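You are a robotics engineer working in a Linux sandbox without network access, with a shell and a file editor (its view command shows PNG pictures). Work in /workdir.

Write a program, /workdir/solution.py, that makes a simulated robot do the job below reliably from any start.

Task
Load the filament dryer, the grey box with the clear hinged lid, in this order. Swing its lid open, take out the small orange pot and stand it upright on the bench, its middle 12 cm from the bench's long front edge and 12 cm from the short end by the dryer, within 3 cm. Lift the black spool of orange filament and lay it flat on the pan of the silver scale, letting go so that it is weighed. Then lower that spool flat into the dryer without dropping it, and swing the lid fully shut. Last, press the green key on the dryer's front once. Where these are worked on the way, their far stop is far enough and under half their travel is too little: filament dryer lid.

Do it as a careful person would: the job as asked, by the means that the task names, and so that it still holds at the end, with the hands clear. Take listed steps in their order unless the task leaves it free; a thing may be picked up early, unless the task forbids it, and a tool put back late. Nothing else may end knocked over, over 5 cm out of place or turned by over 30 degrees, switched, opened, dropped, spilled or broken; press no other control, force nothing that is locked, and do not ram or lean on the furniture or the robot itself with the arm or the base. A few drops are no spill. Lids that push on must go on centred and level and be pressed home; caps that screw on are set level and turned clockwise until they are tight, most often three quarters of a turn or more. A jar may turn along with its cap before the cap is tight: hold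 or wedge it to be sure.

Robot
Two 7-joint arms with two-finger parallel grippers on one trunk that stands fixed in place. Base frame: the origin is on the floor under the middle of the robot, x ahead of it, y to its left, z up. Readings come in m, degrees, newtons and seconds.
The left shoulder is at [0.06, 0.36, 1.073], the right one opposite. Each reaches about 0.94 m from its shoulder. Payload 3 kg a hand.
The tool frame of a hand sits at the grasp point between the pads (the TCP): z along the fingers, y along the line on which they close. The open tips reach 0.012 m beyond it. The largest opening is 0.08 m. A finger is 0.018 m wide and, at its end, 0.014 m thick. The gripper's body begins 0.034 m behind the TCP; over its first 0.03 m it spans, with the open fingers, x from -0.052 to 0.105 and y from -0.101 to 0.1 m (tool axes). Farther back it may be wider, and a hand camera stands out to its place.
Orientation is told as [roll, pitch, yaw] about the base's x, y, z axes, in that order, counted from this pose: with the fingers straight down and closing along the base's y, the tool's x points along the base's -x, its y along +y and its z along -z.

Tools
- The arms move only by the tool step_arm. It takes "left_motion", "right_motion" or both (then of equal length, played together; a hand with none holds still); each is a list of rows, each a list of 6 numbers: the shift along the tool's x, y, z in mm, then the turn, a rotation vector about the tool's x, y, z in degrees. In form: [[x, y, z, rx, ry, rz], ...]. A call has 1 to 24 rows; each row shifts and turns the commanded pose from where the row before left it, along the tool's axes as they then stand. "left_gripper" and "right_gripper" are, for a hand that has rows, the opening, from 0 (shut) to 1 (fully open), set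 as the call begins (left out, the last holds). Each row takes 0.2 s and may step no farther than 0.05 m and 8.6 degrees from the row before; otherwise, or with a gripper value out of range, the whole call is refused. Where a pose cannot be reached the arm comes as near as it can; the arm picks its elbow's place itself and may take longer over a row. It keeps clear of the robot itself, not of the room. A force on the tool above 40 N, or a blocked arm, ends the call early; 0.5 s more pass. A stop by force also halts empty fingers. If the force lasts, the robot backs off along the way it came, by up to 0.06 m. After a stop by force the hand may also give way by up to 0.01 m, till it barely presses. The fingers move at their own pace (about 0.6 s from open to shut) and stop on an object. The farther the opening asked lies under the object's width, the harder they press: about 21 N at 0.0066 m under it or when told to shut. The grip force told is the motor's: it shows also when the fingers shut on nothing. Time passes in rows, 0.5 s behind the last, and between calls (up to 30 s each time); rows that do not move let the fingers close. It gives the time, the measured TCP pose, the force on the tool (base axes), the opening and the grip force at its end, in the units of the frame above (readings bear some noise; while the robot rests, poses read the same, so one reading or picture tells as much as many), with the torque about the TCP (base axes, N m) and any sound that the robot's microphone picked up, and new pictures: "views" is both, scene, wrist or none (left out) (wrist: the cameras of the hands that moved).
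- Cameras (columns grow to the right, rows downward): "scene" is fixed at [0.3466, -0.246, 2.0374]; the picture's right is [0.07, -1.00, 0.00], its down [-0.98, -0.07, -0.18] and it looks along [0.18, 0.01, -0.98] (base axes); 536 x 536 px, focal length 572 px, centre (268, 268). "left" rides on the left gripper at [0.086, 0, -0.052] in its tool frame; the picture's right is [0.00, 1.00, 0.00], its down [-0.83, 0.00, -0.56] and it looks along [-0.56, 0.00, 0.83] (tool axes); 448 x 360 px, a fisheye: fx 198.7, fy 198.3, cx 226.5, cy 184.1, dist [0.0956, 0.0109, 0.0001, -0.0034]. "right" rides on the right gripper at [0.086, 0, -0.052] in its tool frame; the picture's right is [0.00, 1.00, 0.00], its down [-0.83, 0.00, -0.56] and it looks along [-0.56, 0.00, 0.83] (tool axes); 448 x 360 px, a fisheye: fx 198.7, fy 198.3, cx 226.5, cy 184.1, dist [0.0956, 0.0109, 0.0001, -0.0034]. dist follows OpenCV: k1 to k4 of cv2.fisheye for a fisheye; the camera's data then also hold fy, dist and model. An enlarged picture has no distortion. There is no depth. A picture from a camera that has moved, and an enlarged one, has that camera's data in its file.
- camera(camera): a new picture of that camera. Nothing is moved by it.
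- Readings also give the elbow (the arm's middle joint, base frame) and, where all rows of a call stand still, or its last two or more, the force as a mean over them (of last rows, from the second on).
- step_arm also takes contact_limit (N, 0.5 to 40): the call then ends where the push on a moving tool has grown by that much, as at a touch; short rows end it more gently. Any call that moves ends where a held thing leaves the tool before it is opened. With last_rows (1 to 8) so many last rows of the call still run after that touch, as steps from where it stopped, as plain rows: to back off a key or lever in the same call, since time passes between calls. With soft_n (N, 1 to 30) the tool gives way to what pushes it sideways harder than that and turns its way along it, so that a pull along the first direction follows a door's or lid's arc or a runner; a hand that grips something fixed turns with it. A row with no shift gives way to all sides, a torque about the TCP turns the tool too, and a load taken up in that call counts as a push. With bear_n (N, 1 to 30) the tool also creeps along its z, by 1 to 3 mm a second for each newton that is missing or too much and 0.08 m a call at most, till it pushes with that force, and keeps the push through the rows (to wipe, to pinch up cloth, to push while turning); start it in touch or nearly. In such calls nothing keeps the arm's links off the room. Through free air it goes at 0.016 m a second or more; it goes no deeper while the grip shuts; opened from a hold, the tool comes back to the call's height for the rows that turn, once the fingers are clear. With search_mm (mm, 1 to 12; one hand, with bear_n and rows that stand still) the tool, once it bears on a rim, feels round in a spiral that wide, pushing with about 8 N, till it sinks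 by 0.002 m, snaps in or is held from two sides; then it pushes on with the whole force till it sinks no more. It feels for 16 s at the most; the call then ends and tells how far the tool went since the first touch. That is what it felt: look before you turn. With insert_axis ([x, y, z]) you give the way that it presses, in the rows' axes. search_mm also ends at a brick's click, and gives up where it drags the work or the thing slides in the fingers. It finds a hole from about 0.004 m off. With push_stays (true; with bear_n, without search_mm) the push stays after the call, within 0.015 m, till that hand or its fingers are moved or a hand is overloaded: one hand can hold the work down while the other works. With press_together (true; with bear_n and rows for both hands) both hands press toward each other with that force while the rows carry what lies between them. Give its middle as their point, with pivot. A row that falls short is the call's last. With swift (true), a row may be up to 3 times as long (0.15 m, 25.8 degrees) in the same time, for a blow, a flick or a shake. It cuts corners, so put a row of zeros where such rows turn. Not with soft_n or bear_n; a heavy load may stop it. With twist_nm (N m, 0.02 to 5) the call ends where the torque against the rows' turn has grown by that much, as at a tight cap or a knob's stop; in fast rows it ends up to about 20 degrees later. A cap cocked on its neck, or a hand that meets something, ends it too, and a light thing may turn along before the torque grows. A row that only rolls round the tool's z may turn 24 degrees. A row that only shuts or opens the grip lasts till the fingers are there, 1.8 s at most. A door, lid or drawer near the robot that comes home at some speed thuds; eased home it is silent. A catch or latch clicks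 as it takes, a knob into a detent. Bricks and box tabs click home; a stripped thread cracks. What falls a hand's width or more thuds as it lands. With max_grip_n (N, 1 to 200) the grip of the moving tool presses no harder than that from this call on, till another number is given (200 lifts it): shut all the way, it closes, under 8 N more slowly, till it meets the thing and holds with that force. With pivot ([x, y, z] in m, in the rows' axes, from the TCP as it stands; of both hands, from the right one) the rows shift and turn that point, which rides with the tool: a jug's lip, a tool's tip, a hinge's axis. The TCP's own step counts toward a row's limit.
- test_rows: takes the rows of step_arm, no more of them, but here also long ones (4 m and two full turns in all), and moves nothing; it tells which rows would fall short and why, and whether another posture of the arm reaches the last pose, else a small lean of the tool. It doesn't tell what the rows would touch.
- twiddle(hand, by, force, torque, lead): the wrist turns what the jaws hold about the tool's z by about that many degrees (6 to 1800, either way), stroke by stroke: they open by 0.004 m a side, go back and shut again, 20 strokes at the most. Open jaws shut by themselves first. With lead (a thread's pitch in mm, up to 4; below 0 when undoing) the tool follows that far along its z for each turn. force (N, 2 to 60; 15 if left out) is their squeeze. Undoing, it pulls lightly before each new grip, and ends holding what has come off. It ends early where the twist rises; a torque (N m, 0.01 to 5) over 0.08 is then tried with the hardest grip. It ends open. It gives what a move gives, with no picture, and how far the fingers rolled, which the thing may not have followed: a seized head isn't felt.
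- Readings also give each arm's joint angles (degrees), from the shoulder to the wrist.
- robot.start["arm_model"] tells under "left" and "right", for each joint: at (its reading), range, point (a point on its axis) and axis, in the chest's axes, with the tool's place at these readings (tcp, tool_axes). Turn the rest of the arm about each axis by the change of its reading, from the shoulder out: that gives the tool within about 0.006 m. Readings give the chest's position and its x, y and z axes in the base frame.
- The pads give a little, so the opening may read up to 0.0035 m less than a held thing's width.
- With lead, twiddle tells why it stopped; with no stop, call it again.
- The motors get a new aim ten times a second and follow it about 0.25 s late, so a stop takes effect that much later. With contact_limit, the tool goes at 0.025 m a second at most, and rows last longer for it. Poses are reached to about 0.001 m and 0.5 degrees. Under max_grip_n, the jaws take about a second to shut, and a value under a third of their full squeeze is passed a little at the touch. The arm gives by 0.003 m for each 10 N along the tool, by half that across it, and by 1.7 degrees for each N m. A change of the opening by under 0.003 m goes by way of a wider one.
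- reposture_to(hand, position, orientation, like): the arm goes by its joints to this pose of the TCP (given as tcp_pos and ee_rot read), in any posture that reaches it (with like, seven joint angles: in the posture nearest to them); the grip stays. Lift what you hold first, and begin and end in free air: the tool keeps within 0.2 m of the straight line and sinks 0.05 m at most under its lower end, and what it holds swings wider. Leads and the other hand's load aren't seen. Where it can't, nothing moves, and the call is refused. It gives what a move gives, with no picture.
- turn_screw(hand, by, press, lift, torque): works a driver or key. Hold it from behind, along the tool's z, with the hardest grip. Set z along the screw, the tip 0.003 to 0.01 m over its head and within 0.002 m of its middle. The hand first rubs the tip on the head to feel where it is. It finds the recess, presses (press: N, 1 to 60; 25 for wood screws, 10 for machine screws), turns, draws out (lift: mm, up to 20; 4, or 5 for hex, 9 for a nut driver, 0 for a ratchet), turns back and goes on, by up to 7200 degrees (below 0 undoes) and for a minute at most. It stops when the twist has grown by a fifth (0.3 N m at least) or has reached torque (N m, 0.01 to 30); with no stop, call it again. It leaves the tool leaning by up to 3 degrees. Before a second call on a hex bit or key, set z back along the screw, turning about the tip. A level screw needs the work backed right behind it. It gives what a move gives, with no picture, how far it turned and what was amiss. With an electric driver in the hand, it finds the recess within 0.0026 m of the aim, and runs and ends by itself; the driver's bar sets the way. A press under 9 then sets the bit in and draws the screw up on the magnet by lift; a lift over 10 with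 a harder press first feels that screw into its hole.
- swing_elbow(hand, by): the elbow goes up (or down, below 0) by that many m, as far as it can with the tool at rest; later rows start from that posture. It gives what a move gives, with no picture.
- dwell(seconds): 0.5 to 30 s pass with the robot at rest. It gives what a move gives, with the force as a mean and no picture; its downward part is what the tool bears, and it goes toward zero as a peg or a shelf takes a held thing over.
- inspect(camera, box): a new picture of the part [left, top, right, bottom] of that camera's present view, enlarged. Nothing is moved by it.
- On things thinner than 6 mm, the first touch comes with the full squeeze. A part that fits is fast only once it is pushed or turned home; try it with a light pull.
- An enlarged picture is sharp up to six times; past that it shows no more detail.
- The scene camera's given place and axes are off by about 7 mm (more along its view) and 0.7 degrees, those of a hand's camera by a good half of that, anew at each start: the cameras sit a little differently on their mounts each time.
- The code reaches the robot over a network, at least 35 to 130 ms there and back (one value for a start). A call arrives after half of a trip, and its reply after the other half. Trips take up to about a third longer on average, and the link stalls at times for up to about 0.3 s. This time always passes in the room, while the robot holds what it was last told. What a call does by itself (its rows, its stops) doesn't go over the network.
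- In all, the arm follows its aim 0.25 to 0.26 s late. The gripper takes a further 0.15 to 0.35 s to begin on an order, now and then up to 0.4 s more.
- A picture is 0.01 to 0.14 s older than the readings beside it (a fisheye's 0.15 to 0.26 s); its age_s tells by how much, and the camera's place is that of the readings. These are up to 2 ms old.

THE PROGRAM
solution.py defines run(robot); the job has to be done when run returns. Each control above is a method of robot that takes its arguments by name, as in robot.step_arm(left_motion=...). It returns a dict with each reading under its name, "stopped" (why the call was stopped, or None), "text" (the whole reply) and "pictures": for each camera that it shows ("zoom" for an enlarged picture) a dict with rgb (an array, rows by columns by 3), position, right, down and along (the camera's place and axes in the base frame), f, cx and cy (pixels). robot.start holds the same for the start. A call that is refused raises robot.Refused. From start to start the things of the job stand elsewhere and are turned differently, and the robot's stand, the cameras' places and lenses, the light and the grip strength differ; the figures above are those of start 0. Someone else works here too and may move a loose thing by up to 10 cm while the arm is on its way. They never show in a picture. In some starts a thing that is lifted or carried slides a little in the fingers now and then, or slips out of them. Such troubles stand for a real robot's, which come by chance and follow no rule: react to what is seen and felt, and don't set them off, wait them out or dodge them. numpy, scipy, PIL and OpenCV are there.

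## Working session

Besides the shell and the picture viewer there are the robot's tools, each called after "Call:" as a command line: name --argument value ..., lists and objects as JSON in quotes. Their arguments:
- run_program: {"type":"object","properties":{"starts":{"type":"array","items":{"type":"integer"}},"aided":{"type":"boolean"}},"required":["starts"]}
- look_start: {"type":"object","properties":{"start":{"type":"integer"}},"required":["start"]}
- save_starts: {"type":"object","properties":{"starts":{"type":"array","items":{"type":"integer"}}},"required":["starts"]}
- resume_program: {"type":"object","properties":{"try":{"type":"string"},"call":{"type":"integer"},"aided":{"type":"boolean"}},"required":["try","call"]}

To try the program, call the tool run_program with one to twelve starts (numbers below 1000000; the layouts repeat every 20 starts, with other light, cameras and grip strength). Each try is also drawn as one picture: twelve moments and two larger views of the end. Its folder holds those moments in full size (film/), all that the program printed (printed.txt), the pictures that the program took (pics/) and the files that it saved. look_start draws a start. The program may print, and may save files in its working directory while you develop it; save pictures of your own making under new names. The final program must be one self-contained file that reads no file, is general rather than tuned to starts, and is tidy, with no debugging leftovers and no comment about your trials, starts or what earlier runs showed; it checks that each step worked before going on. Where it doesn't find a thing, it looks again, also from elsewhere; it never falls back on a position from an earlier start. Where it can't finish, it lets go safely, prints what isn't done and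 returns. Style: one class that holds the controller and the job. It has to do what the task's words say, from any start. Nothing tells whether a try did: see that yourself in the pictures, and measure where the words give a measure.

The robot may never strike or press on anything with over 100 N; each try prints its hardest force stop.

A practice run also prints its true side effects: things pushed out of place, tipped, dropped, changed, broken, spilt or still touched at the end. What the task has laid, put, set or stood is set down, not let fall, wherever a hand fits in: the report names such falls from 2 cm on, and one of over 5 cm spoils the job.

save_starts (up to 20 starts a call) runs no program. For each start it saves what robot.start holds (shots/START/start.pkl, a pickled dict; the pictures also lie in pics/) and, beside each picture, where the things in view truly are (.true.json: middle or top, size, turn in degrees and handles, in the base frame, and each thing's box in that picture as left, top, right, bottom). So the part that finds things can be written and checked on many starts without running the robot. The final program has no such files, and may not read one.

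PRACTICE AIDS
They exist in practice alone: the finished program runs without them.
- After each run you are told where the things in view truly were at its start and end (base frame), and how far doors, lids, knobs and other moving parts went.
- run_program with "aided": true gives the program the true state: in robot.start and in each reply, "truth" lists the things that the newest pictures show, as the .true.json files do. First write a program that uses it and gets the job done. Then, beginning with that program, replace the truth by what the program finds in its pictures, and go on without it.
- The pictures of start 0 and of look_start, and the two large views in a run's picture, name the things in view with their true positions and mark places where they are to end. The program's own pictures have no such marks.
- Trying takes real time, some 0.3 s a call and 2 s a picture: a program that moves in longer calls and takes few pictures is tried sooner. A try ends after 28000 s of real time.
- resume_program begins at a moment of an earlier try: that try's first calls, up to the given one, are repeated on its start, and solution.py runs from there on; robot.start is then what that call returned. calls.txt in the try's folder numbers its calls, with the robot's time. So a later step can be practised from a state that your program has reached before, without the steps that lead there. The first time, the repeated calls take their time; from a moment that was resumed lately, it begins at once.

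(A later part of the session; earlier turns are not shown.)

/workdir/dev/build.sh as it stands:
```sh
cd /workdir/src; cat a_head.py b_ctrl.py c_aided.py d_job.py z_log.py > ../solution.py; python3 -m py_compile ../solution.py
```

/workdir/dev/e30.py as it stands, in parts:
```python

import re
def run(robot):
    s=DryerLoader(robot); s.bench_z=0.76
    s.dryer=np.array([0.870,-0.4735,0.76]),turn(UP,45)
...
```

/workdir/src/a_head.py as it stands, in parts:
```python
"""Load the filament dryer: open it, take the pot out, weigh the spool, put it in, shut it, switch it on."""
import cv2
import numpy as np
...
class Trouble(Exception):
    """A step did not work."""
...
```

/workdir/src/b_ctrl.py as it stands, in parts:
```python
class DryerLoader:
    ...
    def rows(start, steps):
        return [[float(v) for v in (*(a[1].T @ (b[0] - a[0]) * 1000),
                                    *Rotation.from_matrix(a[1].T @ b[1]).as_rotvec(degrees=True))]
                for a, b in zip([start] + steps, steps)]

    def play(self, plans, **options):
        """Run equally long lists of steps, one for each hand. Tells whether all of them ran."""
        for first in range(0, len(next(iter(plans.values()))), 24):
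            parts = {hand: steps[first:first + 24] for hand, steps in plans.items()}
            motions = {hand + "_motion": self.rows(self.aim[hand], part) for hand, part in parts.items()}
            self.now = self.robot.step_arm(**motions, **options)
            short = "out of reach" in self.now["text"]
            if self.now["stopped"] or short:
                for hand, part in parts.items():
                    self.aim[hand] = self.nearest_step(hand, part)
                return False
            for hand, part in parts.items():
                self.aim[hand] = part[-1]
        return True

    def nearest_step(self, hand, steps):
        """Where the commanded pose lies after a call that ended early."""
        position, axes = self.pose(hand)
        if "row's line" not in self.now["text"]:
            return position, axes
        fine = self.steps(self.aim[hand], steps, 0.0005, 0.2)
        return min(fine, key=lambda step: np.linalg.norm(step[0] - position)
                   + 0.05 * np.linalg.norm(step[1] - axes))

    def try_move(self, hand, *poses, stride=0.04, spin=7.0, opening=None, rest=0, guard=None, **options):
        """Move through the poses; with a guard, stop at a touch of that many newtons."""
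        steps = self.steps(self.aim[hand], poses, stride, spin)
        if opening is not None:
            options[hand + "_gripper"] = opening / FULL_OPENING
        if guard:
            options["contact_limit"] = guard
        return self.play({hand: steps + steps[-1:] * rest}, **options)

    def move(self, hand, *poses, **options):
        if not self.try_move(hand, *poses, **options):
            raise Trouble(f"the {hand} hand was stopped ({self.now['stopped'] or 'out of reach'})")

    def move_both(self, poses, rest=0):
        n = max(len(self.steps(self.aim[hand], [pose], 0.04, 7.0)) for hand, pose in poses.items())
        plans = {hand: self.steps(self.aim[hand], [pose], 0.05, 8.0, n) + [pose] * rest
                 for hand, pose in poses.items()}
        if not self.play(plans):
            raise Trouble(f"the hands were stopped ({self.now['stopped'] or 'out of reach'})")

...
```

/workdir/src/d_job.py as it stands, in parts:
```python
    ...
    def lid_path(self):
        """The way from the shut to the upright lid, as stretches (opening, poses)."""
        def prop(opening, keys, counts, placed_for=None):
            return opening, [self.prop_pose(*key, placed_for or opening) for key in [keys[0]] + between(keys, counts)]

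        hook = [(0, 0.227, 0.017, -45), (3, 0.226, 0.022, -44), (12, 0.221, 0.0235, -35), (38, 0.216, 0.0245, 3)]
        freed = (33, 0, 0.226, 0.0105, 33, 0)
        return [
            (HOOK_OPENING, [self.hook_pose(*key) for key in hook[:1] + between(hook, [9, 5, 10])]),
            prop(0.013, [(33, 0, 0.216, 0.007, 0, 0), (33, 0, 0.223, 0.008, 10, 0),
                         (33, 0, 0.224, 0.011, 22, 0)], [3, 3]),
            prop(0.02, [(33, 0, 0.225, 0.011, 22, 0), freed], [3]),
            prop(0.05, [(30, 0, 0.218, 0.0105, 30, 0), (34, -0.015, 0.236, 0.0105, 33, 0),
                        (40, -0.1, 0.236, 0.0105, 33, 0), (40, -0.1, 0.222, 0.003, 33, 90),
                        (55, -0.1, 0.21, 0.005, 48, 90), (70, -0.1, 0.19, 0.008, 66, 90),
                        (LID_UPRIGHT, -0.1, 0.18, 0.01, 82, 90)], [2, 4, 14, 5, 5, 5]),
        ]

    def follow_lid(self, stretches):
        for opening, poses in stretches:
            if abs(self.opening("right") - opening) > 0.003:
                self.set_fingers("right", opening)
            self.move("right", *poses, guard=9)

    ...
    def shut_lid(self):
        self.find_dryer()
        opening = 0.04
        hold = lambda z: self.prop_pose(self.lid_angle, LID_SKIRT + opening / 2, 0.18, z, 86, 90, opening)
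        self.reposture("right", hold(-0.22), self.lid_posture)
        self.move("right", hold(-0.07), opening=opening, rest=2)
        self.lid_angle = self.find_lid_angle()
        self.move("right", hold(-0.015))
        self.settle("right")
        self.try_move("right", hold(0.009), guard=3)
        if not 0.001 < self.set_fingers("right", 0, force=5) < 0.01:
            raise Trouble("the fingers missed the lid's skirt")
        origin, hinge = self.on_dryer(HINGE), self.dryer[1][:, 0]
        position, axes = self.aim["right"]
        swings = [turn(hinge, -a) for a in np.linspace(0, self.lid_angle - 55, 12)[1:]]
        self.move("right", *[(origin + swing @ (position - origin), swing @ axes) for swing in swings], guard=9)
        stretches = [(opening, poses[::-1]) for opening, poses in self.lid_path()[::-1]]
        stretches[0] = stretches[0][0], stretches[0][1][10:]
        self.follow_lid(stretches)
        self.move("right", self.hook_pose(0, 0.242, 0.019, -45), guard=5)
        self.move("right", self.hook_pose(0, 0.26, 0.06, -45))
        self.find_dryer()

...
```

```bash
cd /workdir/src; python3 - <<'E'
b=open('b_ctrl.py').read()
old=b[b.index("    def play(self"):b.index("    def nearest_step")]
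new='''    def play(self, plans, **options):
        """Run equally long lists of steps, one for each hand. Tells how many were left undone."""
        count = len(next(iter(plans.values())))
        for first in range(0, count, 24):
            parts = {hand: steps[first:first + 24] for hand, steps in plans.items()}
            motions = {hand + "_motion": self.rows(self.aim[hand], part) for hand, part in parts.items()}
            self.now = self.robot.step_arm(**motions, **options)
            if self.now["stopped"] or "out of reach" in self.now["text"]:
                for hand, part in parts.items():
                    self.aim[hand] = self.nearest_step(hand, part)
                row = re.search(r"row (\\d+)", self.now["stopped"] or "")
                return count - first - (int(row[1]) - 1 if row else 0)
            for hand, part in parts.items():
                self.aim[hand] = part[-1]
        return 0

'''
b=b.replace(old,new)
b=b.replace("return self.play({hand: steps + steps[-1:] * rest}, **options)","return not self.play({hand: steps + steps[-1:] * rest}, **options)")
b=b.replace("if not self.play(plans):","if self.play(plans):")
b=b.replace('''    def move_both''','''    def feel_along(self, hand, poses):
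        """Follow the poses in touch with something: go on after a brief catch, stop at a lasting push."""
        steps = self.steps(self.aim[hand], poses, 0.04, 7.0)
        for _ in range(8):
            undone = self.play({hand: steps}, contact_limit=9)
            if not undone:
                return
            if np.linalg.norm(self.now[hand + "_ft_force"]) > 6:
                break
            steps = steps[-undone:]
        raise Trouble(f"the {hand} hand is caught")

    def move_both''')
open('b_ctrl.py','w').write(b)
a=open('a_head.py').read()
a=a.replace("import cv2","import re\n\nimport cv2")
open('a_head.py','w').write(a)
d=open('d_job.py').read()
d=d.replace('''(30, 0, 0.218, 0.0105, 30, 0), (34, -0.015, 0.236, 0.0105, 33, 0),
                        (40, -0.1, 0.236, 0.0105, 33, 0),''','''(30, 0, 0.218, 0.0105, 30, 0), (34, -0.01, 0.229, 0.0105, 41, 0),
                        (40, -0.1, 0.229, 0.0105, 41, 0),''')
d=d.replace('''self.move("right", *poses, guard=9)''','''self.feel_along("right", poses)''')
d=d.replace('''self.move("right", *[(origin + swing @ (position - origin), swing @ axes) for swing in swings], guard=9)''','''self.feel_along("right", [(origin + swing @ (position - origin), swing @ axes) for swing in swings])''')
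open('d_job.py','w').write(d)
E
bash /workdir/dev/build.sh
```

```text
(no output)
```

Call:
run_program --starts '[0,14,19]' --aided true

```text
start 0: the program crashed; ended at 118 s after 66 calls; force stops 0; side effects: none; picture: runs/029_start0/film.png
truly, at the start (base frame, m): filament dryer lid middle [0.866, -0.47, 0.879], turned to -0.0 degrees (shut 0.0, open 100.0); printed desiccant pot middle [0.842, -0.445, 0.824], turned -135.0 degrees; bench front strip top [0.969, 0.516, 0.76], turned -135.0 degrees; part-used orange filament spool middle [0.543, 0.109, 0.792], turned 171.0 degrees; kitchen scale pan top [0.783, -0.076, 0.778], turned -135.0 degrees; filament dryer well top [0.87, -0.474, 0.794], turned -135.0 degrees; filament dryer key middle [0.716, -0.422, 0.823], slid to -0.0 (shut 0.0, open 0.003)
truly, at the end (base frame, m): filament dryer lid middle [0.96, -0.564, 1.0], turned to 84.3 degrees (shut 0.0, open 100.0); printed desiccant pot middle [0.376, -0.064, 0.79], turned -166.0 degrees; bench front strip top [0.969, 0.516, 0.76], turned -135.0 degrees; part-used orange filament spool middle [0.55, 0.108, 0.792], turned 170.0 degrees; kitchen scale pan top [0.783, -0.076, 0.778], turned -135.0 degrees; filament dryer well top [0.87, -0.474, 0.794], turned -135.0 degrees; filament dryer key middle [0.716, -0.422, 0.823], slid to -0.0 (shut 0.0, open 0.003); kitchen scale tare button middle [0.671, -0.042, 0.779], slid to -0.0 (shut 0.0, open 0.002); printed knob middle [0.622, -0.099, 0.772], turned -33.0 degrees; kitchen scale middle [0.771, -0.063, 0.769], turned -135.0 degrees; cleaning cloth middle [0.552, -0.247, 0.763], its own corners [[0.545, -0.14, 0.761], [0.54, -0.144, 0.763], [0.543, -0.146, 0.764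], [0.548, -0.147, 0.766]], 27% lying open; printed test axle middle [0.82, 0.127, 0.782], turned -135.0 degrees; marker pen middle [0.702, -0.322, 0.769], turned 51.0 degrees; sponge middle [0.912, 0.205, 0.776]; slipped failed print middle [0.934, 0.073, 0.774], turned -135.0 degrees
truly, parts that move: filament dryer lid turns from 0 (shut) to 100 (open) degrees: -0 at the start, -0 to 84.3 on the way, 84.3 at the end; filament dryer key slides from 0 (shut) to 3 (open) mm: -0 at the start, -0 to -0 on the way, -0 at the end; kitchen scale tare button slides from 0 (shut) to 2 (open) mm: -0 at the start, -0 to -0 on the way, -0 at the end
Traceback (most recent call last):
  File "solution.py", line 549, in run
    DryerLoader(_Spy(robot)).run()
    ~~~~~~~~~~~~~~~~~~~~~~~~~~~~^^
  File "solution.py", line 516, in run
    self.weigh_spool()
    ~~~~~~~~~~~~~~~~^^
  File "solution.py", line 485, in weigh_spool
    self.carry_spool(self.pan[0], 0.045)
    ~~~~~~~~~~~~~~~~^^^^^^^^^^^^^^^^^^^^
  File "solution.py", line 472, in carry_spool
    self.move(hand, self.shifted(hand, UP * (height - self.spool[2])), stride=0.01, rest=2)
    ~~~~~~~~~^^^^^^^^^^^^^^^^^^^^^^^^^^^^^^^^^^^^^^^^^^^^^^^^^^^^^^^^^^^^^^^^^^^^^^^^^^^^^^
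  File "solution.py", line 156, in move
    raise Trouble(f"the {hand} hand was stopped ({self.now['stopped'] or 'out of reach'})")
<run_path>.Trouble: the right hand was stopped (stopped in row 7 (right hand): the held thing left the tool; the commanded pose is now the measured one)

start 14: the program ran to its end; ended at 279 s after 143 calls; force stops 0; side effects: none; picture: runs/029_start14/film.png
truly, at the start (base frame, m): filament dryer lid middle [0.901, -0.434, 0.879], turned to -0.0 degrees (shut 0.0, open 100.0); printed desiccant pot middle [0.877, -0.41, 0.824], turned -135.0 degrees; bench front strip top [1.004, 0.552, 0.76], turned -135.0 degrees; part-used orange filament spool middle [0.758, 0.337, 0.792], turned -112.0 degrees; kitchen scale pan top [0.819, -0.041, 0.778], turned -135.0 degrees; filament dryer well top [0.905, -0.438, 0.794], turned -135.0 degrees
truly, at the end (base frame, m): filament dryer lid middle [0.901, -0.434, 0.879], turned to -0.0 degrees (shut 0.0, open 100.0); printed desiccant pot middle [0.409, -0.028, 0.79], turned -168.0 degrees; bench front strip top [1.004, 0.552, 0.76], turned -135.0 degrees; part-used orange filament spool middle [0.906, -0.439, 0.826], turned -166.0 degrees; kitchen scale pan top [0.819, -0.041, 0.778], turned -135.0 degrees; filament dryer well top [0.905, -0.438, 0.794], turned -135.0 degrees; filament dryer key middle [0.752, -0.387, 0.823], slid to -0.0 (shut 0.0, open 0.003); cleaning cloth middle [0.587, -0.212, 0.763], its own corners [[0.58, -0.104, 0.761], [0.575, -0.109, 0.763], [0.579, -0.111, 0.764], [0.583, -0.111, 0.766]], 27% lying open; marker pen cap middle [0.703, -0.329, 0.769], turned 51.0 degrees
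truly, parts that move: filament dryer lid turns from 0 (shut) to 100 (open) degrees: -0 at the start, -0 to 84.2 on the way, -0 at the end; filament dryer key slides from 0 (shut) to 3 (open) mm: -0 at the start, -0 to 3 on the way, -0 at the end; kitchen scale tare button slides from 0 (shut) to 2 (open) mm: -0 at the start, -0 to -0 on the way, -0 at the end

start 19: the program crashed; ended at 79 s after 41 calls; force stops 0; side effects: bead pot is still touched; picture: runs/029_start19/film.png
truly, at the start (base frame, m): filament dryer lid middle [0.901, -0.434, 0.879], turned to -0.0 degrees (shut 0.0, open 100.0); printed desiccant pot middle [0.877, -0.41, 0.824], turned -135.0 degrees; bench front strip top [1.004, 0.552, 0.76], turned -135.0 degrees; part-used orange filament spool middle [0.74, 0.267, 0.792], turned -141.0 degrees; kitchen scale pan top [0.819, -0.041, 0.778], turned -135.0 degrees; filament dryer well top [0.905, -0.438, 0.794], turned -135.0 degrees
truly, at the end (base frame, m): filament dryer lid middle [0.996, -0.529, 1.0], turned to 84.8 degrees (shut 0.0, open 100.0); printed desiccant pot middle [0.92, -0.373, 0.824], turned -133.0 degrees; bench front strip top [1.004, 0.552, 0.76], turned -135.0 degrees; part-used orange filament spool middle [0.74, 0.267, 0.792], turned -141.0 degrees; kitchen scale pan top [0.819, -0.041, 0.778], turned -135.0 degrees; filament dryer well top [0.905, -0.438, 0.794], turned -135.0 degrees; filament dryer key middle [0.752, -0.387, 0.823], slid to -0.0 (shut 0.0, open 0.003); filament dryer middle [0.891, -0.424, 0.812], turned -135.0 degrees; marker pen middle [0.737, -0.287, 0.769], turned 51.0 degrees; marker pen cap middle [0.703, -0.329, 0.769], turned 51.0 degrees; printed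 bracket middle [0.845, -0.223, 0.78], turned -84.0 degrees; filament dryer cord middle [1.077, -0.48, 0.791]; printed bracket middle [0.909, -0.173, 0.78], turned -101.0 degrees; parts bin middle [1.11, -0.29, 0.822], turned -135.0 degrees; filament dryer plug middle [1.151, -0.458, 0.93], turned -135.0 degrees; printed spacer middle [1.163, -0.357, 0.776], turned -135.0 degrees
truly, parts that move: filament dryer lid turns from 0 (shut) to 100 (open) degrees: -0 at the start, -0 to 84.8 on the way, 84.8 at the end; filament dryer key slides from 0 (shut) to 3 (open) mm: -0 at the start, -0 to -0 on the way, -0 at the end; kitchen scale tare button slides from 0 (shut) to 2 (open) mm: -0 at the start, -0 to -0 on the way, -0 at the end
Traceback (most recent call last):
  File "solution.py", line 549, in run
    DryerLoader(_Spy(robot)).run()
    ~~~~~~~~~~~~~~~~~~~~~~~~~~~~^^
  File "solution.py", line 515, in run
    self.stand_pot()
    ~~~~~~~~~~~~~~^^
  File "solution.py", line 414, in stand_pot
    self.move(hand, grasp, guard=4)
    ~~~~~~~~~^^^^^^^^^^^^^^^^^^^^^^
  File "solution.py", line 156, in move
    raise Trouble(f"the {hand} hand was stopped ({self.now['stopped'] or 'out of reach'})")
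<run_path>.Trouble: the right hand was stopped (stopped in row 2 (right hand): the force on the tool changed by as much as was asked; the commanded pose now lies on the row's line, as far along as the tool got)
```

```bash
cd /workdir; tail -n 22 runs/029_start0/log.txt | cut -c1-260; echo; tail -n 10 runs/029_start19/log.txt | cut -c1-220; echo; tail -n 42 runs/029_start14/log.txt | sed -e 's/T=\[[^]]*\]//'| cut -c1-220; ls runs/029_start14/pics | grep png | tr '\n' ' '
```

```text
45 stand_pot>settle step_arm r t=88.3 p=[0.3744, -0.0627, 0.8465] F=[0.6, 0.9, -1.0] T=[0.0, -0.01, 0.02] w=0.0678/11.0 q=[18, 8, 24, 149, -36, 26, -67] 
46 stand_pot>settle step_arm r t=89.3 p=[0.3757, -0.0642, 0.8469] F=[-0.1, -1.4, 0.0] T=[0.0, 0.01, -0.03] w=0.0678/10.3 q=[18, 8, 24, 149, -37, 26, -66] 
47 stand_pot>snap camera
48 stand_pot step_arm r t=92.1 p=[0.3754, -0.0643, 0.8121] F=[-0.8, 0.3, 0.2] T=[-0.02, -0.03, 0.01] w=0.0678/10.6 q=[21, 15, 20, 147, -48, 23, -58] ["stopped in row 11 (right hand): the force on the tool changed by as much as was asked; the commanded pose now
49 stand_pot>set_fingers step_arm r t=93.8 p=[0.3754, -0.0642, 0.8121] F=[-0.5, 0.3, -0.5] T=[0.0, -0.01, -0.02] w=0.0799/0.1 q=[21, 15, 20, 147, -47, 23, -58] 
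50 stand_pot step_arm r t=95.4 p=[0.3745, -0.0647, 0.8722] F=[0.1, 0.4, 0.1] T=[-0.01, 0.0, 0.0] w=0.0799/0.2 q=[17, 3, 26, 150, -29, 28, -73] 
51 stand_pot>find_pot>travel>glide step_arm r t=99.5 p=[0.3558, -0.0474, 0.9908] F=[-0.5, 0.4, -1.3] T=[-0.01, 0.0, -0.03] w=0.0799/0.1 q=[32, -14, 17, 147, -5, 47, -149] 
52 stand_pot>find_pot>zoom>snap camera
53 stand_pot>find_pot>zoom inspect
54 weigh_spool>find_scale>travel>glide step_arm r t=103.0 p=[0.6787, -0.0892, 0.9844] F=[0.0, 0.8, -0.1] T=[0.0, 0.04, 0.01] w=0.0799/0.0 q=[18, 18, 5, 117, -36, 18, -120] 
55 weigh_spool>find_scale>zoom>snap camera
56 weigh_spool>find_scale>zoom inspect
57 weigh_spool>carry_spool>park>glide step_arm l t=104.2 p=[0.4801, 0.4, 1.1541] F=[0.2, 0.8, 0.2] T=[0.0, 0.0, 0.01] w=0.0799/0.1 q=[24, -28, -24, 132, -11, 74, -110] 
58 weigh_spool>carry_spool>find_spool>travel>glide step_arm r t=107.2 p=[0.4784, 0.0826, 1.0054] F=[0.3, 0.0, 1.1] T=[0.01, 0.02, 0.01] w=0.0799/0.1 q=[26, 8, 22, 126, -26, 29, -131] 
59 weigh_spool>carry_spool>find_spool>zoom>snap camera
60 weigh_spool>carry_spool>find_spool>zoom inspect
61 weigh_spool>carry_spool>travel>glide step_arm r t=111.0 p=[0.4972, 0.0635, 0.8578] F=[-0.4, 0.4, -0.4] T=[0.02, 0.02, -0.03] w=0.0799/0.1 q=[28, 28, 16, 114, -12, 38, -82] 
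62 weigh_spool>carry_spool>settle step_arm r t=111.9 p=[0.4973, 0.0647, 0.8569] F=[0.1, -0.3, -1.0] T=[0.0, 0.01, 0.0] w=0.0799/0.0 q=[29, 29, 16, 114, -12, 39, -82] 
63 weigh_spool>carry_spool>snap camera
64 weigh_spool>carry_spool step_arm r t=113.9 p=[0.4974, 0.065, 0.822] F=[0.2, -0.5, -0.5] T=[-0.02, 0.01, -0.01] w=0.0799/0.0 q=[31, 33, 14, 114, -13, 35, -81] 
65 weigh_spool>carry_spool>set_fingers step_arm r t=115.7 p=[0.4979, 0.0646, 0.8222] F=[0.1, 0.2, -0.2] T=[-0.01, -0.1, -0.05] w=0.0727/21.0 q=[31, 32, 14, 114, -13, 35, -81] 
66 weigh_spool>carry_spool step_arm r t=117.5 p=[0.4981, 0.0663, 0.8713] F=[0.4, 0.5, -0.1] T=[-0.07, 0.03, -0.04] w=0.0227/0.1 q=[29, 27, 16, 114, -11, 39, -83] ['stopped in row 7 (right hand): the held thing left the tool; the commanded pose is now the measu

32 open_lid>follow_lid>feel_along step_arm r t=68.2 p=[0.8949, -0.6024, 1.0463] F=[-0.1, -0.1, 0.7] T=[0.0, -0.02, -0.05] w=0.0502/0.0 q=[5, 50, -27, 71, -113, 31, -39] 
33 open_lid>back_off step_arm r t=69.9 p=[0.8463, -0.5546, 1.0499] F=[-0.7, 0.1, -0.2] T=[0.02, 0.02, -0.01] w=0.0502/0.1 q=[14, 39, -29, 89, -118, 37, -34] 
34 open_lid>find_lid_angle>snap camera
35 stand_pot>find_pot>travel>glide step_arm r t=73.2 p=[0.7878, -0.3835, 0.9948] F=[-0.6, -0.3, -0.1] T=[-0.03, -0.01, -0.04] w=0.0502/0.1 q=[-9, 25, 6, 106, -38, 18, -119] 
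36 stand_pot>find_pot>zoom>snap camera
37 stand_pot>find_pot>zoom inspect
38 stand_pot>travel>glide step_arm r t=76.5 p=[0.8779, -0.4108, 0.8871] F=[-0.5, 0.3, -0.2] T=[-0.01, 0.0, 0.05] w=0.08/0.0 q=[-16, 60, 22, 58, -23, 53, -171] 
39 stand_pot>settle step_arm r t=77.5 p=[0.8773, -0.4098, 0.8853] F=[0.1, -0.1, 0.5] T=[-0.01, -0.01, -0.01] w=0.08/0.1 q=[-16, 60, 22, 59, -23, 52, -171] 
40 stand_pot>snap camera
41 stand_pot step_arm r t=79.3 p=[0.878, -0.4096, 0.8653] F=[-0.2, -0.1, 1.5] T=[0.03, -0.01, 0.0] w=0.08/0.0 q=[-16, 62, 22, 58, -23, 51, -171] ["stopped in row 2 (right hand): the force on the tool changed by as much a

102 load_spool>carry_spool>find_spool>zoom>snap camera
103 load_spool>carry_spool>find_spool>zoom inspect
104 shut_lid>find_dryer>travel>glide step_arm r t=192.8 p=[0.7695, -0.3805, 1.0571] F=[0.0, 0.4, -0.3]  w=0.08/0.0 q=[-9, 17, 7, 110, -32, 23, -125] 
105 shut_lid>find_dryer>zoom>snap camera
106 shut_lid>find_dryer>zoom inspect
107 shut_lid>reposture reposture_to r t=196.2 p=[0.732, -0.4389, 1.0223] F=[-0.3, 1.1, -0.2]  w=0.08/0.1 q=[36, 25, -35, 119, -119, 58, -25] 
108 shut_lid step_arm r t=198.0 p=[0.8384, -0.5455, 1.0367] F=[-0.4, 1.0, 0.1]  w=0.04/0.1 q=[20, 41, -34, 92, -119, 41, -27] 
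109 shut_lid>find_lid_angle>snap camera
110 shut_lid step_arm r t=199.4 p=[0.8741, -0.5845, 1.0423] F=[-0.2, 0.0, 0.0]  w=0.04/0.0 q=[13, 48, -34, 80, -117, 36, -30] 
111 shut_lid>settle step_arm r t=200.5 p=[0.8763, -0.5839, 1.0424] F=[-0.2, 0.8, -0.4]  w=0.04/0.0 q=[13, 48, -33, 79, -117, 36, -30] 
112 shut_lid step_arm r t=202.0 p=[0.8942, -0.6005, 1.0452] F=[0.3, 0.4, -0.5]  w=0.04/0.1 q=[9, 52, -32, 72, -115, 34, -33] 
113 shut_lid>set_fingers step_arm r t=206.2 p=[0.8933, -0.6014, 1.0459] F=[-1.2, -1.3, -0.1]  w=0.0029/16.1 q=[9, 52, -32, 72, -115, 34, -33] 
114 shut_lid>feel_along step_arm r t=210.6 p=[0.8336, -0.5412, 1.0131] F=[-4.6, -2.2, 1.7]  w=0.0029/16.3 q=[25, 57, -38, 90, -123, 74, -11] 
115 shut_lid>follow_lid>set_fingers step_arm r t=213.4 p=[0.8337, -0.5408, 1.0126] F=[-0.6, -0.5, -0.5]  w=0.0502/0.1 q=[25, 58, -38, 90, -123, 74, -11] 
116 shut_lid>follow_lid>feel_along step_arm r t=220.5 p=[0.7958, -0.4728, 1.0444] F=[-0.5, -0.4, -0.8]  w=0.0503/0.7 q=[37, 35, -44, 104, -114, 44, -111] 
117 shut_lid>follow_lid>feel_along step_arm r t=225.8 p=[0.8589, -0.39, 1.0087] F=[-0.5, -0.5, -1.5]  w=0.0503/0.6 q=[34, 47, -37, 88, -100, 46, -127] 
118 shut_lid>follow_lid>set_fingers step_arm r t=227.6 p=[0.8588, -0.39, 1.0083] F=[0.0, 0.0, -0.7]  w=0.0205/0.1 q=[34, 47, -37, 88, -100, 46, -127] 
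119 shut_lid>follow_lid>feel_along step_arm r t=229.1 p=[0.8601, -0.3922, 1.0094] F=[-1.3, 0.7, -1.1]  w=0.0205/0.3 q=[29, 44, -33, 88, -91, 38, -139] 
120 shut_lid>follow_lid>set_fingers step_arm r t=230.7 p=[0.86, -0.3923, 1.0092] F=[-1.0, 0.3, -1.8]  w=0.0123/0.8 q=[29, 44, -33, 88, -91, 38, -139] 
121 shut_lid>follow_lid>feel_along step_arm r t=232.7 p=[0.8664, -0.3981, 1.002] F=[-0.4, 1.8, -0.8]  w=0.0122/0.5 q=[16, 40, -20, 85, -64, 32, -170] 
122 shut_lid>follow_lid>set_fingers step_arm r t=234.9 p=[0.8662, -0.3988, 1.0014] F=[-0.2, -0.5, -1.4]  w=0.0602/0.1 q=[16, 40, -19, 85, -63, 32, -171] 
123 shut_lid>follow_lid>feel_along step_arm r t=242.7 p=[0.8158, -0.3466, 0.8731] F=[-4.0, 1.8, 0.0]  w=0.0595/0.1 q=[16, 44, -15, 93, -60, 28, -167] 
124 shut_lid>follow_lid>feel_along step_arm r t=243.5 p=[0.8162, -0.3466, 0.8715] F=[-2.4, 0.9, 0.1]  w=0.0599/0.1 q=[18, 44, -17, 93, -59, 27, -167] 
125 shut_lid step_arm r t=244.7 p=[0.8049, -0.3374, 0.8721] F=[-0.5, 0.0, 0.8]  w=0.0602/0.0 q=[19, 43, -17, 95, -60, 28, -165] 
126 shut_lid step_arm r t=245.8 p=[0.7908, -0.325, 0.9135] F=[-0.1, -0.2, -0.5]  w=0.0602/0.0 q=[20, 36, -16, 100, -59, 30, -167] 
127 shut_lid>find_dryer>travel>glide step_arm r t=251.0 p=[0.7689, -0.3809, 1.0567] F=[-0.7, -0.1, -0.6]  w=0.0805/0.0 q=[8, 17, -11, 111, -21, 21, -132] 
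128 shut_lid>find_dryer>zoom>snap camera
129 shut_lid>find_dryer>zoom inspect
130 press_key>travel>glide step_arm r t=257.0 p=[0.7692, -0.3706, 0.9937] F=[0.2, -0.8, -0.8]  w=0.0398/0.1 q=[50, 35, -53, 110, -3, 19, 22] 
131 press_key>travel>glide step_arm r t=259.6 p=[0.7702, -0.3686, 0.8911] F=[-0.7, -0.6, 0.4]  w=0.0398/0.1 q=[50, 51, -52, 109, 12, 13, 53] 
132 press_key>settle step_arm r t=260.6 p=[0.7678, -0.3666, 0.8908] F=[0.3, 1.3, 0.4]  w=0.0398/0.2 q=[51, 51, -52, 109, 12, 13, 53] 
133 press_key>settle step_arm r t=261.6 p=[0.7672, -0.3675, 0.8911] F=[0.1, -0.6, -0.1]  w=0.0398/0.1 q=[51, 51, -52, 109, 12, 13, 53] 
134 press_key>snap camera
135 press_key step_arm r t=264.1 p=[0.7669, -0.3679, 0.8459] F=[-0.1, 0.5, 0.4]  w=0.0398/0.1 q=[48, 55, -49, 108, 13, 10, 54] 
136 press_key step_arm r t=266.1 p=[0.7671, -0.3679, 0.8375] F=[-0.6, 0.4, 6.1]  w=0.04/0.3 q=[48, 56, -48, 108, 13, 10, 55] ['heard: click']
137 press_key step_arm r t=267.5 p=[0.7676, -0.3666, 0.8879] F=[0.0, -0.1, -0.1]  w=0.0401/0.0 q=[51, 52, -52, 109, 12, 13, 53] 
138 press_key>snap camera
139 press_key>find_dryer>travel>glide step_arm r t=273.1 p=[0.7679, -0.3775, 1.0353] F=[0.6, -0.8, -0.3]  w=0.0802/0.0 q=[20, 20, -23, 111, -24, 20, -79] 
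140 press_key>find_dryer>travel>glide step_arm r t=275.6 p=[0.7685, -0.3812, 1.0543] F=[0.0, -0.6, 0.4]  w=0.0802/0.0 q=[7, 17, -9, 111, -23, 20, -131] 
141 press_key>find_dryer>zoom>snap camera
142 press_key>find_dryer>zoom inspect
143 park>glide step_arm r t=278.5 p=[0.4798, -0.3989, 1.1496] F=[-0.6, -0.5, 0.3]  w=0.0802/0.1 q=[6, -25, -10, 132, -4, 72, -116] 
000_left.png 000_right.png 000_scene.png 002_left.png 003_right.png 006_left.png 007_right.png 009_left.png 010_right.png 011_scene.png 016_right.png 017_zoom.png 020_right.png 021_zoom.png 027_right.png 046_right.png 049_right.png 050_zoom.png 053_right.png 059_right.png 063_right.png 069_right.png 070_zoom.png 073_right.png 074_zoom.png 078_left.png 079_zoom.png 083_left.png 088_left.png 094_left.png 100_left.png 101_zoom.png 106_right.png 107_zoom.png 111_right.png 116_right.png 119_right.png 125_right.png 126_zoom.png 129_right.png 130_zoom.png 133_right.png 156_right.png 157_zoom.png 163_right.png 167_right.png 171_right.png 172_zoom.png 
```

View /workdir/runs/029_start0/film.png

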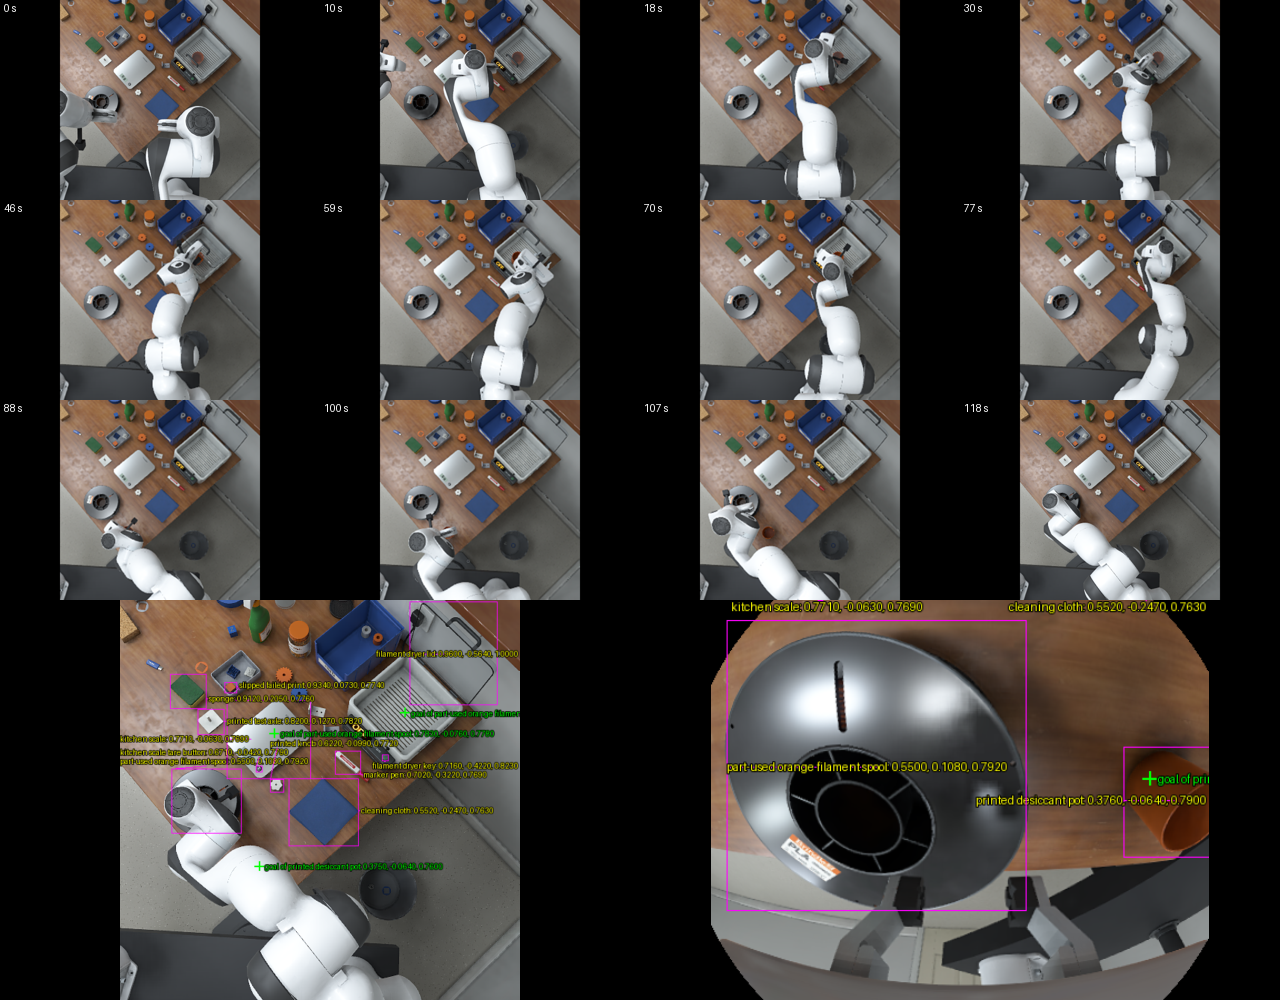

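```bash
cd /workdir; for f in dev/e[1-9].py dev/e1[0-2].py; do echo "== $f $(wc -l <$f)"; grep -il -e spool -e bore $f >/dev/null && cut -c1-170 $f | head -40; done; ls runs/00[2-9]_start13/printed.txt runs/01[0-3]_start13/printed.txt
```

```text
== dev/e1.py 20
def run(robot):
    d=Dev(robot)
    T={t['name']:t for t in robot.start['truth']}
    sp=np.array(T['part-used orange filament spool']['centre'])
    d.move('left',sp+[0.0,0,0.15],R0)
    print(d.last['text'])
    r=robot.camera(camera='left'); print(r.keys()); print(r['text'])
    r=d.zoom('left',sp+[0,0,0.03],70); print(r['text']); print({k:v for k,v in r['pictures']['zoom'].items() if k!='rgb'},r['pictures']['zoom']['rgb'].shape)
    d.move('left',sp+[0.08,0,0.2],Ry(30)@R0)
    r=d.zoom('left',sp+[0,0,0.03],60)
    d.move('left',[0.4,0.45,1.15],R0)
    well=np.array([0.905,-0.438,0.85])
    d.zoom('scene',well,80)
    d.zoom('scene',sp,50)
    d.move('right',[0.68,-0.3,1.0],Rz(-30)@Ry(-15)@R0)
    d.zoom('right',well,100)
    d.move('right',[0.78,-0.38,1.05],Ry(-10)@R0)
    d.zoom('right',well,100)
    d.move('right',[0.62,-0.2,0.92],Rz(-45)@Ry(-40)@R0)
    d.zoom('right',well,100)
== dev/e2.py 23
== dev/e3.py 9
== dev/e4.py 25
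def run(robot):
    d=Dev(robot)
    T={t['name']:t for t in robot.start['truth']}
    sp=T['part-used orange filament spool']; c=np.array(sp['centre']); c[2]=0.825
    a=(sp['yaw']-90+30)%60-30
    R=Rz(a)@R0
    d.move('left',c+[0,0,0.03],R,grip=0.066/0.08)
    d.settle('left',c+[0,0,0.03])
    d.zoom('left',c,100)
    p,_=d.cmd['left']
    d.move('left',p+[0,0,-0.045],contact_limit=5,step=0.004)
    d.zoom('left',c,100)
    d.grip('left',0)
    p,_=d.cmd['left']
    d.move('left',p+[0,0,0.05],step=0.01,hold=3)
    print(d.truth()['part-used orange filament spool'])
    d.move('left',p+[0,0,0.10],Ry(-20)@R,step=0.01,hold=3)
    print(d.truth()['part-used orange filament spool'])
    d.last=robot.dwell(seconds=5); d.show('left')
    print(d.truth()['part-used orange filament spool'])
    d.move('left',p+[0,0,0.10],R,step=0.01,hold=3)
    d.move('left',p+[0,0,0.0],R,step=0.01,hold=3)
    d.grip('left',0.066/0.08)
    d.move('left',p+[0,0,0.05],R,step=0.01,hold=3)
    print(d.truth()['part-used orange filament spool'])
== dev/e5.py 15
def run(robot):
    d=Dev(robot)
    T={t['name']:t for t in robot.start['truth']}
    sp=T['part-used orange filament spool']; c=np.array(sp['centre']); c[2]=0.825
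    a=(sp['yaw']-90+30)%60-30
    R=Rz(a)@R0; y=R[:,1]
    sh=d.show; d.show=lambda *a:None
    for r in (0.033,0.031,0.035,0.029,0.037,0.032):
        p=c+y*(r-0.02)+[0,0,0.018]
        d.move('left',p,R,grip=0.5); d.settle('left',p,n=3)
        q,_=d.cmd['left']
        d.move('left',q+[0,0,-0.035],contact_limit=4,step=0.003)
        m,_=d.pose('left'); print(r,'inner face r',round((m-c)@y+0.02,4),'x',round((m-c)@R[:,0],4),'tip depth',round(0.825-(m[2]-0.012),4),d.last['left_ft_force'],bool(d.
        q,_=d.cmd['left']; q=q.copy(); q[2]=0.845; d.move('left',q)
    print(d.truth()['part-used orange filament spool'])
== dev/e6.py 19
== dev/e7.py 27
== dev/e8.py 28
== dev/e9.py 28
== dev/e10.py 25
== dev/e11.py 32
== dev/e12.py 30
def run(robot):
    d=Dev(robot)
    T={t['name']:t for t in robot.start['truth']}
    SP='part-used orange filament spool'
    sp=T[SP]; c=np.array(sp['centre']); c[2]=0.825
    pan=np.array(T['kitchen scale pan']['top'])
    def st(tag): t=d.truth('left').get(SP); print(tag,t and (t['centre'],t['yaw'],t['tilt'],t['foot_top_z']))
    def gp(c,h,side):
        e=unit((c-SH[h])*[1,1,0]); return c-0.064*e,frame(-Z,side*e)
    p,R=gp(c,'left',-1); print(rpy_of(R))
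    d.move('left',p+[0,0,0.04],R,grip=1); d.settle('left',p+[0,0,0.04])
    d.zoom('left',c,100)
    q,_=d.cmd['left']
    d.move('left',q+[0,0,-0.041],contact_limit=5,step=0.005)
    d.grip('left',0)
    d.zoom('left',c,100)
    q,_=d.cmd['left']
    d.move('left',q+[0,0,0.04],step=0.01,hold=3); st('up')
    for i in range(2): d.last=robot.dwell(seconds=15); d.show('left'); st('wait')
    d.zoom('left',c+[0,0,0.04],100)
    p2,R2=gp(pan+[0,0,0.065],'left',-1)
    d.move('left',p2+[0,0,0.03],R2,step=0.02,hold=3); st('over')
    d.move('left',p2+[0,0,-0.01],R2,step=0.005,contact_limit=4); st('down')
    d.grip('left',0,3)
    d.grip('left',1,3)
    q,_=d.cmd['left']
    d.move('left',q+[0,0,0.1],step=0.01,hold=3); st('left')
    d.zoom('left',pan,100)
    d.move('left',[0.4,0.45,1.15],R0)
    d.zoom('scene',pan,60)
runs/002_start13/printed.txt
runs/003_start13/printed.txt
runs/004_start13/printed.txt
runs/005_start13/printed.txt
runs/006_start13/printed.txt
runs/007_start13/printed.txt
runs/008_start13/printed.txt
runs/009_start13/printed.txt
runs/010_start13/printed.txt
runs/011_start13/printed.txt
runs/012_start13/printed.txt
runs/013_start13/printed.txt
```

```bash
cd /workdir; for r in 004 005 006; do echo == $r; cut -c1-260 runs/${r}_start13/printed.txt | head -30; done; ls runs/002_start13/pics runs/005_start13/pics | grep png | tr '\n' ' '
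```

```text
== 004
l t 2.0 at [0.4998, 0.0977, 1.1016] err [-0.2 -2.3  1.6] [ 0.   0.1 -0.1] F [-1.2, -0.8, 0.2] T [0.02, -0.03, 0.03] op 0.0482 0.1 q [31, -7, 0, 122, 0, 65, 31] 
r t 6.2 at [0.5, -0.1488, 1.1002] err [0.  1.2 0.2] [ 0.  -0.1  0.1] F [0.2, -0.1, 0.5] T [-0.02, 0.02, -0.01] op 0.08 0.0 q [0, -4, 0, 141, 90, 90, 42] 
r t 7.1 at [0.4499, -0.1498, 1.0793] err [-0.1  0.2 -0.7] [ 0.1  0.  -0.1] F [0.0, -0.3, 0.3] T [0.0, 0.01, -0.04] op 0.08 0.1 q [0, -9, 0, 151, 91, 90, 38] 
l t 10.5 at [0.5003, 0.1004, 1.1007] err [0.3 0.4 0.7] [0.  0.1 0. ] F [0.7, -0.4, -0.2] T [-0.04, 0.02, 0.04] op 0.0482 0.0 q [14, -8, 16, 123, 2, 65, 119] 
== 005
l t 3.4 at [0.607, 0.1934, 0.8576] err [ 3.  -1.6  2.6] [ 0.1  0.3 -0. ] F [0.5, -0.4, 1.0] T [0.04, -0.03, 0.01] op 0.0658 0.0 q [21, 23, -4, 122, 3, 35, 4] 
l t 4.1 at [0.6027, 0.1955, 0.854] err [ 1.7 -1.1  1.6] [0.  0.2 0.1] F [0.3, -0.1, 0.0] T [-0.01, -0.05, -0.02] op 0.0658 0.0 q [21, 22, -4, 124, 3, 34, 4] 
l t 4.9 at [0.6037, 0.1953, 0.8542] err [ 1.4 -0.8  0.8] [0.  0.2 0.1] F [0.0, 0.4, 0.6] T [-0.01, 0.0, -0.01] op 0.0658 0.0 q [21, 23, -4, 123, 3, 34, 4] 
l t 6.9 at [0.6035, 0.1969, 0.8373] err [ 1.2  0.8 28.9] [0.  0.2 0.1] F [0.5, -0.5, 0.3] T [0.0, 0.02, 0.01] op 0.0658 0.1 q [21, 25, -4, 123, 3, 32, 4] ["stopped in row 6 (left hand): the force on the tool changed by as much as was asked; the commanded pose 
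l t 8.7 at [0.6026, 0.1968, 0.8373] err [-0.9 -0.1  0. ] [0. 0. 0.] F [0.0, -0.5, -0.3] T [-0.01, -0.03, 0.01] op 0.0001 22.9 q [21, 24, -4, 124, 3, 32, 4] 
l t 11.0 at [0.6003, 0.1977, 0.8866] err [-3.2  0.8 -0.7] [0. 0. 0.] F [0.1, -0.7, -0.2] T [0.01, -0.02, -0.01] op 0.0001 22.5 q [21, 18, -4, 124, 2, 38, 4] 
{'name': 'part-used orange filament spool', 'centre': [0.604, 0.195, 0.792], 'size': [0.2, 0.2, 0.065], 'yaw': 139.0, 'tilt': 0, 'foot_top_z': [0.76, 0.825]}
l t 13.3 at [0.6022, 0.1957, 0.9347] err [-1.3 -1.2 -2.6] [-0.1 -0.1 -0. ] F [-0.9, 0.1, -0.8] T [0.05, -0.02, 0.02] op 0.0001 22.6 q [27, 9, -11, 136, -14, 16, 19] 
{'name': 'part-used orange filament spool', 'centre': [0.604, 0.195, 0.792], 'size': [0.2, 0.2, 0.065], 'yaw': 139.0, 'tilt': 0, 'foot_top_z': [0.76, 0.825]}
l t 18.9 at [0.6022, 0.1957, 0.9347]  F [0.0, -0.3, -0.3] T [-0.02, 0.02, 0.02] op 0.0001 22.5 q [27, 9, -11, 136, -14, 16, 19] 
{'name': 'part-used orange filament spool', 'centre': [0.604, 0.195, 0.792], 'size': [0.2, 0.2, 0.065], 'yaw': 139.0, 'tilt': 0, 'foot_top_z': [0.76, 0.825]}
l t 20.7 at [0.6022, 0.1958, 0.9358] err [-1.3 -1.1 -1.5] [ 0.  -0.3 -0.1] F [0.4, -1.2, -0.7] T [-0.03, -0.04, 0.0] op 0.0001 22.4 q [22, 13, -6, 123, 2, 44, 4] 
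l t 23.9 at [0.6014, 0.1971, 0.8354] err [-2.1  0.2 -1.9] [ 0.  -0.3 -0.1] F [-0.8, -0.1, 0.1] T [0.01, -0.02, 0.0] op 0.0001 22.8 q [21, 24, -4, 124, 3, 31, 3] 
l t 25.3 at [0.6011, 0.1969, 0.8374] err [-2.4  0.   0.1] [-0.  -0.2 -0.2] F [0.3, 0.8, 4.1] T [-0.04, 0.01, 0.01] op 0.0659 0.0 q [21, 24, -4, 124, 3, 32, 3] 
l t 27.6 at [0.6026, 0.196, 0.8863] err [-0.9 -0.9 -1. ] [-0.  -0.2 -0.2] F [-0.2, 0.0, 0.3] T [0.01, -0.02, 0.02] op 0.0659 0.1 q [22, 18, -5, 124, 2, 38, 4] 
{'name': 'part-used orange filament spool', 'centre': [0.604, 0.197, 0.792], 'size': [0.2, 0.2, 0.065], 'yaw': 139.0, 'tilt': 0, 'foot_top_z': [0.76, 0.825]}
== 006
0.033 inner face r 0.0346 x 0.0015 tip depth 0.0 [-0.6, -0.1, -0.1] True
0.031 inner face r 0.0307 x 0.0002 tip depth 0.009 [-0.4, -0.4, -0.2] True
0.035 inner face r 0.0353 x -0.0011 tip depth -0.0005 [0.6, 0.9, 1.1] True
0.029 inner face r 0.0294 x -0.0003 tip depth -0.0002 [0.1, -0.2, 0.1] True
0.037 inner face r 0.0367 x 0.0001 tip depth -0.0004 [-0.1, 0.4, 1.0] True
0.032 inner face r 0.0315 x -0.0002 tip depth -0.0001 [0.1, -0.4, 0.2] True
{'name': 'part-used orange filament spool', 'centre': [0.604, 0.195, 0.792], 'size': [0.2, 0.2, 0.065], 'yaw': 139.0, 'tilt': 0, 'foot_top_z': [0.76, 0.825]}
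000_left.png 000_right.png 000_scene.png 002_left.png 003_left.png 004_zoom.png 006_left.png 007_zoom.png 010_scene.png 011_zoom.png 012_scene.png 013_zoom.png 015_right.png 016_zoom.png 018_right.png 019_zoom.png 022_right.png 023_zoom.png 000_left.png 000_right.png 000_scene.png 004_left.png 005_zoom.png 008_left.png 009_zoom.png 013_scene.png 015_scene.png 018_scene.png 024_scene.png 
```

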